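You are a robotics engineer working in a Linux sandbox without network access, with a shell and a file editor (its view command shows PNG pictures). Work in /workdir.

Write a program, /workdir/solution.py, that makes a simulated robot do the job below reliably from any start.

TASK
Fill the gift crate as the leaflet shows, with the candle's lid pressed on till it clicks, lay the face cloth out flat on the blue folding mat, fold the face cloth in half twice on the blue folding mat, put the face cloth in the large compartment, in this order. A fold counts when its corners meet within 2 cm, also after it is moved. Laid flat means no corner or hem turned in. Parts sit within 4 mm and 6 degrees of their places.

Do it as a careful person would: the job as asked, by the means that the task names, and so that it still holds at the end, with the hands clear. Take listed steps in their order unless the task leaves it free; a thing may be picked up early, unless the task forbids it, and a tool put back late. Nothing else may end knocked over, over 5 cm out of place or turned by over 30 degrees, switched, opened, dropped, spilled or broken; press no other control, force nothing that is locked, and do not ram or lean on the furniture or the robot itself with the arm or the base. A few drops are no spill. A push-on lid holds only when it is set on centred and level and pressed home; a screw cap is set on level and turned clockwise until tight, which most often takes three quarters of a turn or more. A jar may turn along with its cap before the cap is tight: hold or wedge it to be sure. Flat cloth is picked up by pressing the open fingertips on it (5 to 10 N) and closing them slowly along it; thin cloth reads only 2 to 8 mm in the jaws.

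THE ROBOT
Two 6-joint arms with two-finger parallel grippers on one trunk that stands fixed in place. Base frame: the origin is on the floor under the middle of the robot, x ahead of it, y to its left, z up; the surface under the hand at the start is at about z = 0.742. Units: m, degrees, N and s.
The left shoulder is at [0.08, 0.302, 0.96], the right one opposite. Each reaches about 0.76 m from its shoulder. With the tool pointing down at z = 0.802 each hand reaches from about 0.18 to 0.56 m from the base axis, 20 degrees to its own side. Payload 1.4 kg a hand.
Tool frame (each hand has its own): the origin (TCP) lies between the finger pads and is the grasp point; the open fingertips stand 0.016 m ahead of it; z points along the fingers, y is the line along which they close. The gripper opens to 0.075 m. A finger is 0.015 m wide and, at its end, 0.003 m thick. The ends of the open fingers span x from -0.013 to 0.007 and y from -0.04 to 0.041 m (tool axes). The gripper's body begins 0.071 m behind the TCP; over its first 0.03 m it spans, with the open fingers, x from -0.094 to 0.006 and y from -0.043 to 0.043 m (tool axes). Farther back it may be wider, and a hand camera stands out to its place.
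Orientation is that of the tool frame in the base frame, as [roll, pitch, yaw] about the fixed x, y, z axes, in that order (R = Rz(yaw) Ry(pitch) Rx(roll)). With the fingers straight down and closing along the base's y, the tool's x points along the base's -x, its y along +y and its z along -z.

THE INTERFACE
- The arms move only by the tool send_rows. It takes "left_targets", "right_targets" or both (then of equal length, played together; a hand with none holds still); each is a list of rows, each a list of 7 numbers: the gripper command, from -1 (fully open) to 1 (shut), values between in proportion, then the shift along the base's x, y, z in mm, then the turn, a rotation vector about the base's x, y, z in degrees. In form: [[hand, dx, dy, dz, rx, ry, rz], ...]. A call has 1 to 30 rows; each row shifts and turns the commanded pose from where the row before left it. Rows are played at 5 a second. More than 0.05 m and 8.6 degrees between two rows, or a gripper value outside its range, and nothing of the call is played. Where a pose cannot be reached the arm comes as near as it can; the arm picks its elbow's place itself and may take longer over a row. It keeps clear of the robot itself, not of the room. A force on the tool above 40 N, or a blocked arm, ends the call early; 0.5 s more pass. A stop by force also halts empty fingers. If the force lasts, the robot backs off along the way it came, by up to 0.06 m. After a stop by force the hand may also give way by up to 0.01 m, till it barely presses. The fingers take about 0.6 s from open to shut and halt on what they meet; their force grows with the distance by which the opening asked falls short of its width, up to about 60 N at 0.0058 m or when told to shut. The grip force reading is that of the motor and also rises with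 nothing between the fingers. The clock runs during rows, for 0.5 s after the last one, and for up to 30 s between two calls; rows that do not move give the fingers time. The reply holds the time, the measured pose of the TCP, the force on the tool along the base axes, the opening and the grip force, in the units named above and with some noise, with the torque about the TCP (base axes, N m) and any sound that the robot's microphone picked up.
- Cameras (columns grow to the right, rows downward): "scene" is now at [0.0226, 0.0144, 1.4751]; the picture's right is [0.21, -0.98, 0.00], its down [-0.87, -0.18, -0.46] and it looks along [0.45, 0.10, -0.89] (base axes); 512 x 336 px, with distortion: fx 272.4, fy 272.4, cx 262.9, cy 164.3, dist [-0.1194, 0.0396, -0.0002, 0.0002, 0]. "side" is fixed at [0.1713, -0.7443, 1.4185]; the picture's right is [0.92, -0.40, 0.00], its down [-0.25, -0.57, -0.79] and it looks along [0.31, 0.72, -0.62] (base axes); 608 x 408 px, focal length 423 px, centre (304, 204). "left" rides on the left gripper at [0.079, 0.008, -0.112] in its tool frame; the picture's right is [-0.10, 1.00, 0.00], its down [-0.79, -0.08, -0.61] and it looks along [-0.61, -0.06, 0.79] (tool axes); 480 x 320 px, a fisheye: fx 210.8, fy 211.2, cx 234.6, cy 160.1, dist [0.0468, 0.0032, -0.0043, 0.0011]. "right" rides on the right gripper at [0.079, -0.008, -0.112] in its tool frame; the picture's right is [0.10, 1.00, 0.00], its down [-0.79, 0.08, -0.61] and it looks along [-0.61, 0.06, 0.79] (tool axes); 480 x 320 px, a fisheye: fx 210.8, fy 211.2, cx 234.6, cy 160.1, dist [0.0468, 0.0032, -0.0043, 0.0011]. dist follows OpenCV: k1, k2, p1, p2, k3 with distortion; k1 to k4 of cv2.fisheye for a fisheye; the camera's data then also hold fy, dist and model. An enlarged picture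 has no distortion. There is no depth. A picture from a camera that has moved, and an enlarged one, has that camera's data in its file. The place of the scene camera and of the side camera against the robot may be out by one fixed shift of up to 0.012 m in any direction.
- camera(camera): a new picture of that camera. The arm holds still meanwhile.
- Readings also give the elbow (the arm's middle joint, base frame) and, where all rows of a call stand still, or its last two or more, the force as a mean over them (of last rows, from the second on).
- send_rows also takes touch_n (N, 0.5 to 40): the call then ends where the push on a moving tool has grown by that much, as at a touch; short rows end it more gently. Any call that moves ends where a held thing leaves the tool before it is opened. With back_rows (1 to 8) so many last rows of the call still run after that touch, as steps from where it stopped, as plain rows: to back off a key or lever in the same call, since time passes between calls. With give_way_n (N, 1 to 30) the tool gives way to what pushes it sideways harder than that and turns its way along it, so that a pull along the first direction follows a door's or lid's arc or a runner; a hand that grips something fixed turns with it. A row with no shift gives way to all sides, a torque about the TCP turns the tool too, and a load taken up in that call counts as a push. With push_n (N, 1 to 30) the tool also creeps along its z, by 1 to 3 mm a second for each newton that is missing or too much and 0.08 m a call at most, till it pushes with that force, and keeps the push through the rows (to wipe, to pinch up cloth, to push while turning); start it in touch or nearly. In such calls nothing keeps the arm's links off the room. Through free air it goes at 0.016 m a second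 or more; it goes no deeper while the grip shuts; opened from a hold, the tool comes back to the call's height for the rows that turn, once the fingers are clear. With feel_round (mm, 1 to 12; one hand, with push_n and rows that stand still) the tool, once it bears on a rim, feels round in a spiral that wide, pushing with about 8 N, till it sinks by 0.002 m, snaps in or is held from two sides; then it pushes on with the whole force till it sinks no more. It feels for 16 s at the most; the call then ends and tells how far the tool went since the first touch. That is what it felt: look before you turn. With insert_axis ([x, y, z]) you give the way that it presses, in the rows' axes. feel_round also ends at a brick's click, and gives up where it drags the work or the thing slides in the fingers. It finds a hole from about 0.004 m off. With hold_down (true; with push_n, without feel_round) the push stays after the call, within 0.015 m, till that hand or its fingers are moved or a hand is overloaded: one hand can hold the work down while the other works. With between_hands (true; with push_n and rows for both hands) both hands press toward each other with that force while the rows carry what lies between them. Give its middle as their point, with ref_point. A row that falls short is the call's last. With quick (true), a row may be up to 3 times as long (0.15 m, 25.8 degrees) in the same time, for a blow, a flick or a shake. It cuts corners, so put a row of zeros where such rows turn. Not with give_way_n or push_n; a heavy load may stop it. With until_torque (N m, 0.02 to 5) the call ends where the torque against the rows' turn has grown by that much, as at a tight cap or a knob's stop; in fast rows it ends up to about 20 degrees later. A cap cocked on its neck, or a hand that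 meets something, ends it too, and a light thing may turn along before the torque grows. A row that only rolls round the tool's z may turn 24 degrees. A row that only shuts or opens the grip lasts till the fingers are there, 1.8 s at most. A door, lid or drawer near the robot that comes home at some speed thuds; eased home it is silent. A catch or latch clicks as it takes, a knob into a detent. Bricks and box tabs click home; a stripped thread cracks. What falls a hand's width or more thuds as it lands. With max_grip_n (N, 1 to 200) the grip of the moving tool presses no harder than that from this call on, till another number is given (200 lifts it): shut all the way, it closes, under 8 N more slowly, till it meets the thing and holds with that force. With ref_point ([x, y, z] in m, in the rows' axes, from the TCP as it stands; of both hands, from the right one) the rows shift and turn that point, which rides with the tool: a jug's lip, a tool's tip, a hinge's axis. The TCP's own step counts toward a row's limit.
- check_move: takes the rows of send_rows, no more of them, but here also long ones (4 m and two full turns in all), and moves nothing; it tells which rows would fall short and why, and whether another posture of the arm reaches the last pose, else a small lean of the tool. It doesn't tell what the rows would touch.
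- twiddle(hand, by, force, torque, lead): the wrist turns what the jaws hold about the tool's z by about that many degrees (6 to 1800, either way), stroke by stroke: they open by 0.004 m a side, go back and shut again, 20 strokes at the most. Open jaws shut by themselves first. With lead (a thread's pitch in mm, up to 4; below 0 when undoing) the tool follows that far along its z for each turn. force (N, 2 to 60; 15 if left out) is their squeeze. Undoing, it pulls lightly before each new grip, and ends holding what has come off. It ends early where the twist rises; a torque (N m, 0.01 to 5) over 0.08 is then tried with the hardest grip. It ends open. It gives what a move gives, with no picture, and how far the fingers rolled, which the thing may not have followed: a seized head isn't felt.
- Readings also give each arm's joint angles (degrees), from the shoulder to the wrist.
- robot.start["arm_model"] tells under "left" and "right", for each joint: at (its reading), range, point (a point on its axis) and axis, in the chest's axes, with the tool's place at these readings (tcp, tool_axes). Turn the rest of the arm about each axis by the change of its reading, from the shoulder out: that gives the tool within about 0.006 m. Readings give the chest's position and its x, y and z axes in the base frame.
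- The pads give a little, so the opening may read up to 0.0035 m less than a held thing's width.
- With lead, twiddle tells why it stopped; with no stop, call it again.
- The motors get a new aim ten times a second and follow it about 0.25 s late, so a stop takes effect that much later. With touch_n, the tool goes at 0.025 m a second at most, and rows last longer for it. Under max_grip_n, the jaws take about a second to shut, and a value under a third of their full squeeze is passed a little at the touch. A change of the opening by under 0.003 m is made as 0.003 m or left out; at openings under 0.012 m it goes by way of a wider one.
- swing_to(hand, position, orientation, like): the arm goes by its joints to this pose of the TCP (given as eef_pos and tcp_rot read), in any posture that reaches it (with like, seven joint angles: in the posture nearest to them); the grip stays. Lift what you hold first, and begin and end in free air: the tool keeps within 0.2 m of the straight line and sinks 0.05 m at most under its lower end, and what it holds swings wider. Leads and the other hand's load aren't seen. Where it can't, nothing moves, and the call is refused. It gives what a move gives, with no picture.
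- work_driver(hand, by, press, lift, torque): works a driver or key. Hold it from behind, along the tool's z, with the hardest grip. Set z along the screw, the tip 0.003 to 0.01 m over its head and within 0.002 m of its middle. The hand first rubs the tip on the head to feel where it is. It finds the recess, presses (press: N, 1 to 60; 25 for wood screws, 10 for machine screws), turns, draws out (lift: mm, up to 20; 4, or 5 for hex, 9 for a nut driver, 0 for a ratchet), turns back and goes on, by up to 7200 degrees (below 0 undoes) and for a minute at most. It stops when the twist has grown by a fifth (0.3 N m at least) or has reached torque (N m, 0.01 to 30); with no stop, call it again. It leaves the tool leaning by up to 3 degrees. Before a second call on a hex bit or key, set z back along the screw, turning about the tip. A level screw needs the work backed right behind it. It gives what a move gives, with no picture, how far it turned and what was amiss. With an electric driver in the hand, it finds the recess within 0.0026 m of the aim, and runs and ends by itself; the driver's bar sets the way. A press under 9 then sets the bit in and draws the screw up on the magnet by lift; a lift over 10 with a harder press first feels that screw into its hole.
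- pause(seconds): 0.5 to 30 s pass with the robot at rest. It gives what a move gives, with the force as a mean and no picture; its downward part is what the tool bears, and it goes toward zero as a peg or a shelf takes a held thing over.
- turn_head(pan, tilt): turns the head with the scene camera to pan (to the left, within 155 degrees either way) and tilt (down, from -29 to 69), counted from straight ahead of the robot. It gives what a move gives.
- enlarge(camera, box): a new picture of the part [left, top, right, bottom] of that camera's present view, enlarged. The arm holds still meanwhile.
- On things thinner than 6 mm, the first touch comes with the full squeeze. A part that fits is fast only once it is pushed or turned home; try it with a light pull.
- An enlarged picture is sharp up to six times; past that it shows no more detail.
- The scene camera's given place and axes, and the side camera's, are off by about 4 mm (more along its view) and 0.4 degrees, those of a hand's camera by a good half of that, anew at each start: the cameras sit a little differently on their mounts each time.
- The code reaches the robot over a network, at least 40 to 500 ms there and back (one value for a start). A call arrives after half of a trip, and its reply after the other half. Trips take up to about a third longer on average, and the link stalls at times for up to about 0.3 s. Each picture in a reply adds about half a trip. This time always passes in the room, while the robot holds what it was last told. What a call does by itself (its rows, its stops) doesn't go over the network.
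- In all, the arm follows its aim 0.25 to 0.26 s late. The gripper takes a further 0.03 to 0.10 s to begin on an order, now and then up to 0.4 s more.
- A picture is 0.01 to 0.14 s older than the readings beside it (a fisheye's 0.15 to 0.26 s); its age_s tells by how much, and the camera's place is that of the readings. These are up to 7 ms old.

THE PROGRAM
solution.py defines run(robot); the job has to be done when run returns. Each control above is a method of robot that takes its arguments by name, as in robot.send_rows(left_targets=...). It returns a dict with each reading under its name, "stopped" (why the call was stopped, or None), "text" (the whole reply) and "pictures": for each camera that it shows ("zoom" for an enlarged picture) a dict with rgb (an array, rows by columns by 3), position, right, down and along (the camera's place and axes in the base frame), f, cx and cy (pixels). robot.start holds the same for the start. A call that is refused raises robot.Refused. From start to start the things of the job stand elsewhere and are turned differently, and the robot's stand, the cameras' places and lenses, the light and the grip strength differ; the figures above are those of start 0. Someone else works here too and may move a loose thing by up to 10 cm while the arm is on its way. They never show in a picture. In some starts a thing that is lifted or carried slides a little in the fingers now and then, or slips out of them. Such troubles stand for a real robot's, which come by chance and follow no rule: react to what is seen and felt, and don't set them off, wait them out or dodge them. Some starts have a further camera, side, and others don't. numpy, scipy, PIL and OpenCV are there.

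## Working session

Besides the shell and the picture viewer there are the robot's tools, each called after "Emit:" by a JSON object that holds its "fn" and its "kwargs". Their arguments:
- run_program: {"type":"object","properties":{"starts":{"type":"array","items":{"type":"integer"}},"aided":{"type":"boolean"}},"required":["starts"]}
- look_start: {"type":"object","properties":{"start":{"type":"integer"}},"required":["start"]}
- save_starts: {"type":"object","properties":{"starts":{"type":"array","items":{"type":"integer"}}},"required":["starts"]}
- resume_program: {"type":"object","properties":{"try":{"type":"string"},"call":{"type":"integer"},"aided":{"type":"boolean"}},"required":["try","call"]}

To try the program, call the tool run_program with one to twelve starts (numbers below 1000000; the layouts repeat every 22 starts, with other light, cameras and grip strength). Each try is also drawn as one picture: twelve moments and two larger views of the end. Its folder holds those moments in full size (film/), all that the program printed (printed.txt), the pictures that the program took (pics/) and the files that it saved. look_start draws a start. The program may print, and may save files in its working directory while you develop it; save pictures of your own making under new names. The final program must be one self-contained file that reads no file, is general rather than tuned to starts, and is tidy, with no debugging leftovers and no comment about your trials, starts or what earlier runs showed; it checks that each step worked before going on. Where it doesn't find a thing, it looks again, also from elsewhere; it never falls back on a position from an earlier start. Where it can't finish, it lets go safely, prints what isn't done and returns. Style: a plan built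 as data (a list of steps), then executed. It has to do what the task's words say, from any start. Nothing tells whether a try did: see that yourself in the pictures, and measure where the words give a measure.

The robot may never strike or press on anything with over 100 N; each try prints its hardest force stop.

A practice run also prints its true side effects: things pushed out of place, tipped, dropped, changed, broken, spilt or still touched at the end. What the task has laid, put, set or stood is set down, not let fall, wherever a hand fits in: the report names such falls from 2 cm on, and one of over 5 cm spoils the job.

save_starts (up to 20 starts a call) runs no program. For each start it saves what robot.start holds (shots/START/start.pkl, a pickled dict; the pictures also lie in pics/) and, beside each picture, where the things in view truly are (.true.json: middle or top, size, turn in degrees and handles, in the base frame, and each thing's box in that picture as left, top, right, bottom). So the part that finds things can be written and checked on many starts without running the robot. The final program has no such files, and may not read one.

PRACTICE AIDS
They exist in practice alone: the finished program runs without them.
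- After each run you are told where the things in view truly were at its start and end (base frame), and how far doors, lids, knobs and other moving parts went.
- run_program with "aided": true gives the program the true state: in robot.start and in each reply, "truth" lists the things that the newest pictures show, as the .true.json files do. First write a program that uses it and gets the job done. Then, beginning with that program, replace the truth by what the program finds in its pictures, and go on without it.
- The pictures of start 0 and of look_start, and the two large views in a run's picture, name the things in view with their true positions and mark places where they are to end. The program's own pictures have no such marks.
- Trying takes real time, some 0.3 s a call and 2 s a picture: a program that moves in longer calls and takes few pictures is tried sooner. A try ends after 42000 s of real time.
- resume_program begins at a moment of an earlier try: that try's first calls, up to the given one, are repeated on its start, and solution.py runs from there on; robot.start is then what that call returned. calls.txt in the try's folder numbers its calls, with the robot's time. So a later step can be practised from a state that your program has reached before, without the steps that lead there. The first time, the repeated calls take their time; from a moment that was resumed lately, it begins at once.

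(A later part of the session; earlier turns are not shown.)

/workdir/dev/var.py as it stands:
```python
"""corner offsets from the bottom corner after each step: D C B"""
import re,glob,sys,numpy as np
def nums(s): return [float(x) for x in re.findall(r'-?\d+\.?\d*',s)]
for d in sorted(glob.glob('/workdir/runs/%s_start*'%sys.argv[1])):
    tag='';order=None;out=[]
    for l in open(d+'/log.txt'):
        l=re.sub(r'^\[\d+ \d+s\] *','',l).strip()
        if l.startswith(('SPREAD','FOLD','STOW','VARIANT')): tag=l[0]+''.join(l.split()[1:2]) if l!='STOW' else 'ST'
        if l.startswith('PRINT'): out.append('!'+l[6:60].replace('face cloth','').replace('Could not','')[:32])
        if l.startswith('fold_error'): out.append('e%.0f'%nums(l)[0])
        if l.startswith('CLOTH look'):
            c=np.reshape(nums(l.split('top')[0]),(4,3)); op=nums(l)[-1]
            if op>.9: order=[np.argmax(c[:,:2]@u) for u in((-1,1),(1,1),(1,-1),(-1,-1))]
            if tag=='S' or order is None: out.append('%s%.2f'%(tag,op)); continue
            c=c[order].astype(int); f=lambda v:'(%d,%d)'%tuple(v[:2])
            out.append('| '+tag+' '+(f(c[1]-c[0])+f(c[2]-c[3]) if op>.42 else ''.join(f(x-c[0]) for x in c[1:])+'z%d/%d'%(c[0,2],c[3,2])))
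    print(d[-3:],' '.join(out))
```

```bash
cd /workdir && ls src dev && python3 dev/var.py 051 2>&1 | tail -100
```

```text
dev:
__pycache__
appr.py
askew.py
att.py
base.py
build.py
cal.pkl
cal0.py
cal1.py
cl.py
clothlog.py
col.py
corn.py
corners.py
cq.py
cs.py
cv.py
cw.py
data.py
drops.py
dry.py
e46.py
e46b.py
e47.py
e48.py
e49.py
e50.py
ed.py
ent.py
err35.pkl
est.py
exp1.py
exp2.py
f1.py
f1b.py
f1r.py
f2.py
f2p.py
fallback_032.py
fallback_049.py
fallen.py
farlie.py
fe.py
fe2.py
fe3.py
feat.py
fitp.py
flat.py
heaps.py
held.py
hue.py
inbox.py
ins.py
instr.py
jl.py
job.py
kp.py
kp2.py
lag.py
lag2.py
lag3.py
lag4.py
lagev.py
lagfit.npy
lagfit.pkl
lagfit.py
land.py
last.sh
lay.py
lg.sh
looks.py
meas.py
mkstate.py
mock.py
mockc.py
mont.py
mv.py
pics.py
presses.py
presses2.py
recov.py
refit.py
ridge.py
rig.py
rp.py
seam.py
seq.py
show.py
showp.py
slides.py
slips.py
sp.py
spots.py
st.py
story.py
stub.py
stw.py
sum.sh
t.py
t2.py
t3.py
t4.py
t587.py
tr.py
var.py
x.py
x_crate.py
x_whole.py

src:
a_geom.py
b_view.py
c_parts.py
d_rig.py
e_plan.py
f_bench.py
g_crate.py
h_outline.py
i_cloth.py
j_main.py
638 S0.34 S0.58 S1.00 | F1 (3,-1)(-3,5) e4 | F2 (3,-1)(5,8)(6,-3)z3/22 e12 | ST (5,5)(8,8)(1,0)z7/23 e12 | V2 (5,4)(10,4)(-2,3)z7/25 e13 | V3 (5,4)(10,3)(-2,0)z7/24 e2 ! put the  in the large compartme S0.26 S0.56 S0.63 !: the jaws did not get the layer S0.63 !: the jaws did not get the layer S0.65 S0.72 S0.77 S1.00 | F1 (5,-6)(1,7) e10 | F2 (1,-3)(7,6)(8,-7)z3/28 e15 | ST (-5,9)(2,15)(-12,8)z7/28 e15 | V3 (-5,9)(1,15)(-13,7)z7/27 e14 | V0 (-5,10)(2,15)(-12,8)z7/26 e15 !All steps are done.
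639 S0.33 S0.99 | F1 (-1,0)(-6,7) e7 | F2 (-1,0)(0,5)(6,-5)z3/23 e9 | ST (2,6)(13,9)(10,-2)z7/28 e17 | V3 (1,6)(12,8)(8,-6)z7/28 e15 | V0 (1,5)(13,8)(9,-6)z7/28 e16 ! put the  in the large compartme S0.27 S0.33 S0.51 S0.58 S0.98 | F1 (-1,-4)(3,10) e8 | F2 (-1,-3)(10,5)(9,-8)z3/28 e17 | ST (4,3)(16,9)(5,-2)z7/34 e22 | V0 (4,3)(15,8)(5,-2)z7/34 e23 | V1 (4,3)(15,8)(4,-1)z7/34 e23 ! put the  in the large compartme S0.27 !: the jaws did not get the layer S0.27 S0.27 S0.27 !: the jaws did not get the layer S0.27 S0.27 S0.27 !: the jaws did not get the layer S0.27 S0.27 S0.27 !: the jaws did not get the layer S0.27 S0.27 S0.27 ! lay the  out flat on the mat: t S0.27 S0.35 S0.60 S0.98 | F1 (5,1)(-3,9) e13 | F2 (4,1)(5,1)(11,0)z3/24 e16 | ST (10,11)(10,6)(10,2)z7/26 e15 | V0 (10,11)(10,6)(11,2)z7/26 e15
640 S0.33 S0.53 S1.00 | F1 (4,-1)(2,11) e8 | F2 (5,0)(7,-1)(4,-10)z3/23 e9 | ST (11,5)(10,1)(6,-7)z7/28 e17 | V0 (10,5)(10,2)(5,-7)z7/28 e16 | V2 (11,1)(10,1)(-3,4)z7/49 e50 ! put the  in the large compartme S0.25 !: the jaws did not get the layer S0.27 S0.27 S0.27 S0.50 S0.58 S0.54 S0.99 | F1 (-12,-7)(-9,0) e12 | F2 (-12,-7)(3,17)(8,-7)z3/25 e32 ! fold the  in half again: the co S0.27 S0.50 S0.55 S1.00 | F1 (5,1)(-1,13) e10 | F2 (5,0)(13,9)(13,1)z3/21 e19 ! fold the  in half again: the co S0.27 S0.45 S0.66 S0.81
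641 S0.33 S0.50 S1.00 !: the jaws did not get the layer | F1 (271,-20)(275,-18) !: the jaws did not get the layer | F1 (271,-14)(268,-4) ! fold the  in half: the corners  S1.00 S1.00 | F1 (-9,-3)(-5,7) e7 | F2 (-9,-3)(10,-2)(-19,-158)z3/3 e111 ! fold the  in half again: the co S0.33 S0.72 S1.00 | F1 (-3,0)(-5,10) e9 | F2 (-2,0)(6,6)(7,-5)z3/23 e13 | ST (7,11)(18,11)(7,6)z7/30 e13 | V1 (8,11)(18,10)(8,5)z7/29 e16 | V3 (8,12)(17,11)(7,5)z7/29 e14 ! put the  in the large compartme S0.26 S0.50 S0.50 S0.40 S0.60 S0.65 S1.00 | F1 (4,1)(0,12) e13 | F2 (2,2)(5,3)(5,-3)z3/24 e12 | ST (7,5)(9,4)(5,1)z7/26 e10 | V2 (8,2)(11,2)(2,6)z7/52 e24 | V0 (8,1)(13,0)(5,4)z7/51 e60 !All steps are done.
642 S0.32 S0.99 | F1 (-4,0)(-13,7) e11 | F2 (-4,-1)(0,6)(5,-9)z3/26 e15 | ST (3,8)(14,9)(6,-5)z7/29 e16 | V2 (6,4)(19,5)(5,1)z7/47 e20 | V0 (5,4)(22,4)(5,3)z7/31 e14 ! put the  in the large compartme S0.26 !: the jaws did not get the layer S0.27 S0.27 S0.27 S0.44 S0.46 S0.53 S0.54 S1.00 !: the jaws did not get the layer | F1 (271,-22)(272,-15) !: stopped in row 10 (right hand) | F1 (269,-20)(275,-5) ! fold the  in half: the corners  S1.00 S1.00 | F1 (-11,-1)(-7,10) e8 | F2 (-10,0)(-3,3)(3,-10)z3/30 e16 | ST (-6,10)(0,17)(-8,7)z10/36 e14 | V3 (-5,11)(-1,17)(-8,6)z10/36 e15 | V1 (-6,12)(0,16)(-8,6)z8/33 e14 !All steps are done.
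643 S0.33 S0.99 | F1 (2,2)(-2,7) e6 | F2 (3,2)(3,19)(-11,5)z3/23 e18 | ST (3,3)(0,17)(-11,-1)z7/14 e25 | V3 (2,3)(-3,11)(-13,-8)z7/15 e19 | V1 (2,3)(-3,12)(-14,-6)z7/16 e19 ! put the  in the large compartme S0.28 S0.54 S0.58 !: stopped in row 4 (left hand):  S0.33 S0.60 S0.67 S1.00 | F1 (-3,0)(2,8) e6 | F2 (-3,0)(-1,3)(0,-8)z4/26 e9 | ST (12,14)(13,15)(2,3)z8/31 e14 | V3 (11,13)(12,14)(0,1)z7/30 e15 | V1 (11,13)(12,14)(1,1)z7/30 e15 ! put the  in the large compartme S0.27 S0.55 S0.99 S1.00 | F1 (-10,0)(-10,12) e14 | F2 (-9,0)(-9,3)(6,-8)z3/22 e18 | ST (-8,5)(-15,7)(-11,-6)z7/26 e16 | V0 (-8,5)(-15,6)(-10,-6)z7/26 e16 | V2 (-6,0)(-10,1)(-16,-5)z7/38 e21 !All steps are done.
646 S0.34 S0.99 | F1 (-3,0)(-9,6) e12 | F2 (-3,0)(3,2)(5,-7)z3/22 e10 | ST (4,5)(10,4)(6,-6)z7/27 e13 | V2 (5,3)(9,3)(-3,4)z7/51 e27 | V1 (5,3)(10,3)(1,5)z7/49 e26 ! put the  in the large compartme S0.25 !: it is no longer where it was S0.25 S0.25 S0.25 !: the jaws did not get the layer S0.27 S0.27 S0.27 S0.45 S0.52 !: out of reach S1.00 S1.00 | F1 (10,1)(-4,14) e15 | F2 (8,4)(9,7)(13,-3)z3/32 e16 | ST (6,7)(8,9)(-4,-1)z7/37 e12 | V3 (6,7)(7,10)(-5,-2)z7/37 e12 | V2 (6,0)(10,1)(-14,7)z7/56 e21 !All steps are done.
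649 S0.35 S1.00 | F1 (1,-6)(-4,10) e8 | F2 (-1,-4)(14,2)(-12,-156)z3/3 ! fold the  in half again: the co S0.34 S0.58 S0.43 S0.38 S0.99 | F1 (-3,5)(-4,17) e20 ! fold the  in half: the corners  S0.51 !: the jaws did not get the layer S0.50 !: out of reach S0.55 S0.55 !: the jaws did not get the layer S0.55 S0.50 S0.50 S0.44 S0.46 S0.54 !: the jaws did not get the layer S0.55 S0.78 S1.00 !: the jaws did not get the layer | F1 (273,-9)(273,1) | F1 (-5,0)(3,7) e10 !: the jaws did not get the layer | F2 (-5,-1)(5,5) e10 | F2 (-5,0)(10,5)(3,-7)z5/21 e18 | ST (3,5)(21,5)(6,-1)z7/26 e20
651 S0.34 S0.99 | F1 (-7,-3)(-3,5) e8 | F2 (-7,-2)(-5,-1)(-4,-13)z3/24 e10 | ST (3,6)(9,6)(1,-7)z7/30 e16 | V3 (3,5)(9,5)(0,-12)z7/29 e21 | V0 (4,6)(10,5)(1,-12)z7/28 e20 ! put the  in the large compartme S0.26 S0.37 S0.66 S0.77 S1.00 S1.00 !: the jaws did not get the layer | F1 (276,8)(273,15) | F1 (-8,-3)(4,9) e10 | F2 (-6,-2)(-1,1)(-2,-11)z3/30 e13 | ST (-11,14)(-1,14)(-13,2)z7/32 e18 | V0 (-11,14)(-1,13)(-14,1)z7/34 e20 | V1 (-10,14)(-1,13)(-14,1)z7/34 e18 !All steps are done.
654 S0.33 S0.99 | F1 (-1,0)(-3,7) e6 | F2 (0,0)(5,2)(11,-6)z3/22 e12 | ST (5,11)(10,10)(8,1)z7/27 e14 | V2 (8,4)(15,6)(10,5)z8/39 e27 | V0 (9,3)(17,3)(15,2)z7/38 e48 ! put the  in the large compartme S0.26 !: the jaws did not get the layer S0.26 S0.26 S0.26 S0.37 S0.46 S0.56 !: the jaws did not get the layer S0.54 !: the jaws did not get the layer S0.54 S0.84 S1.00 | F1 (-1,2)(-2,9) e6 | F2 (-1,2)(-2,4)(0,-4)z3/20 e7 | ST (4,5)(4,5)(-1,-7)z7/26 e11 | V3 (4,4)(4,4)(-3,-11)z7/25 e16 | V1 (4,4)(4,4)(-3,-11)z7/25 e16 !All steps are done.
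655 S0.33 S0.56 S0.94 S1.00 | F1 (-26,5)(-21,16) e21 ! fold the  in half: the corners  S0.53 !: the jaws did not get the layer S0.53 S0.64 !: the jaws did not get the layer S0.65 S0.62 !: the jaws did not get the layer S0.62 S1.00 | F1 (-3,-6)(0,7) e12 | F2 (-6,-3)(1,3)(2,-10)z3/20 e15 | ST (-3,8)(9,12)(-1,5)z7/28 e13 | V3 (-3,9)(9,12)(-2,5)z7/28 e13 | V1 (-2,10)(10,13)(-3,5)z7/26 e15 ! put the  in the large compartme S0.25 S0.46 S0.53 S0.95 S0.99 | F1 (-1,5)(-4,12) e9 | F2 (0,5)(-2,8)(2,-1)z3/22 e10 | ST (10,12)(12,13)(11,1)z7/27 e15 | V0 (10,12)(13,12)(12,2)z7/26 e14 | V2 (10,0)(15,1)(11,0)z7/35 e23 !All steps are done.
656 S0.33 S1.00 | F1 (6,1)(-4,6) e13 | F2 (2,-1)(3,3)(6,-6)z3/21 e10 | ST (10,5)(14,4)(8,-5)z7/25 e11 | V0 (10,6)(14,5)(10,-3)z7/26 e13 | V3 (10,6)(14,5)(8,-4)z7/26 e12 ! put the  in the large compartme S0.27 S0.42 S0.95 S0.98 | F1 (-1,-1)(0,9) e6 | F2 (-1,-1)(7,5)(10,-7)z3/29 e14 | ST (8,8)(13,12)(9,4)z7/34 e19 | V1 (9,8)(15,12)(9,4)z7/33 e18 | V0 (9,9)(14,12)(9,3)z7/33 e19 !All steps are done.
```

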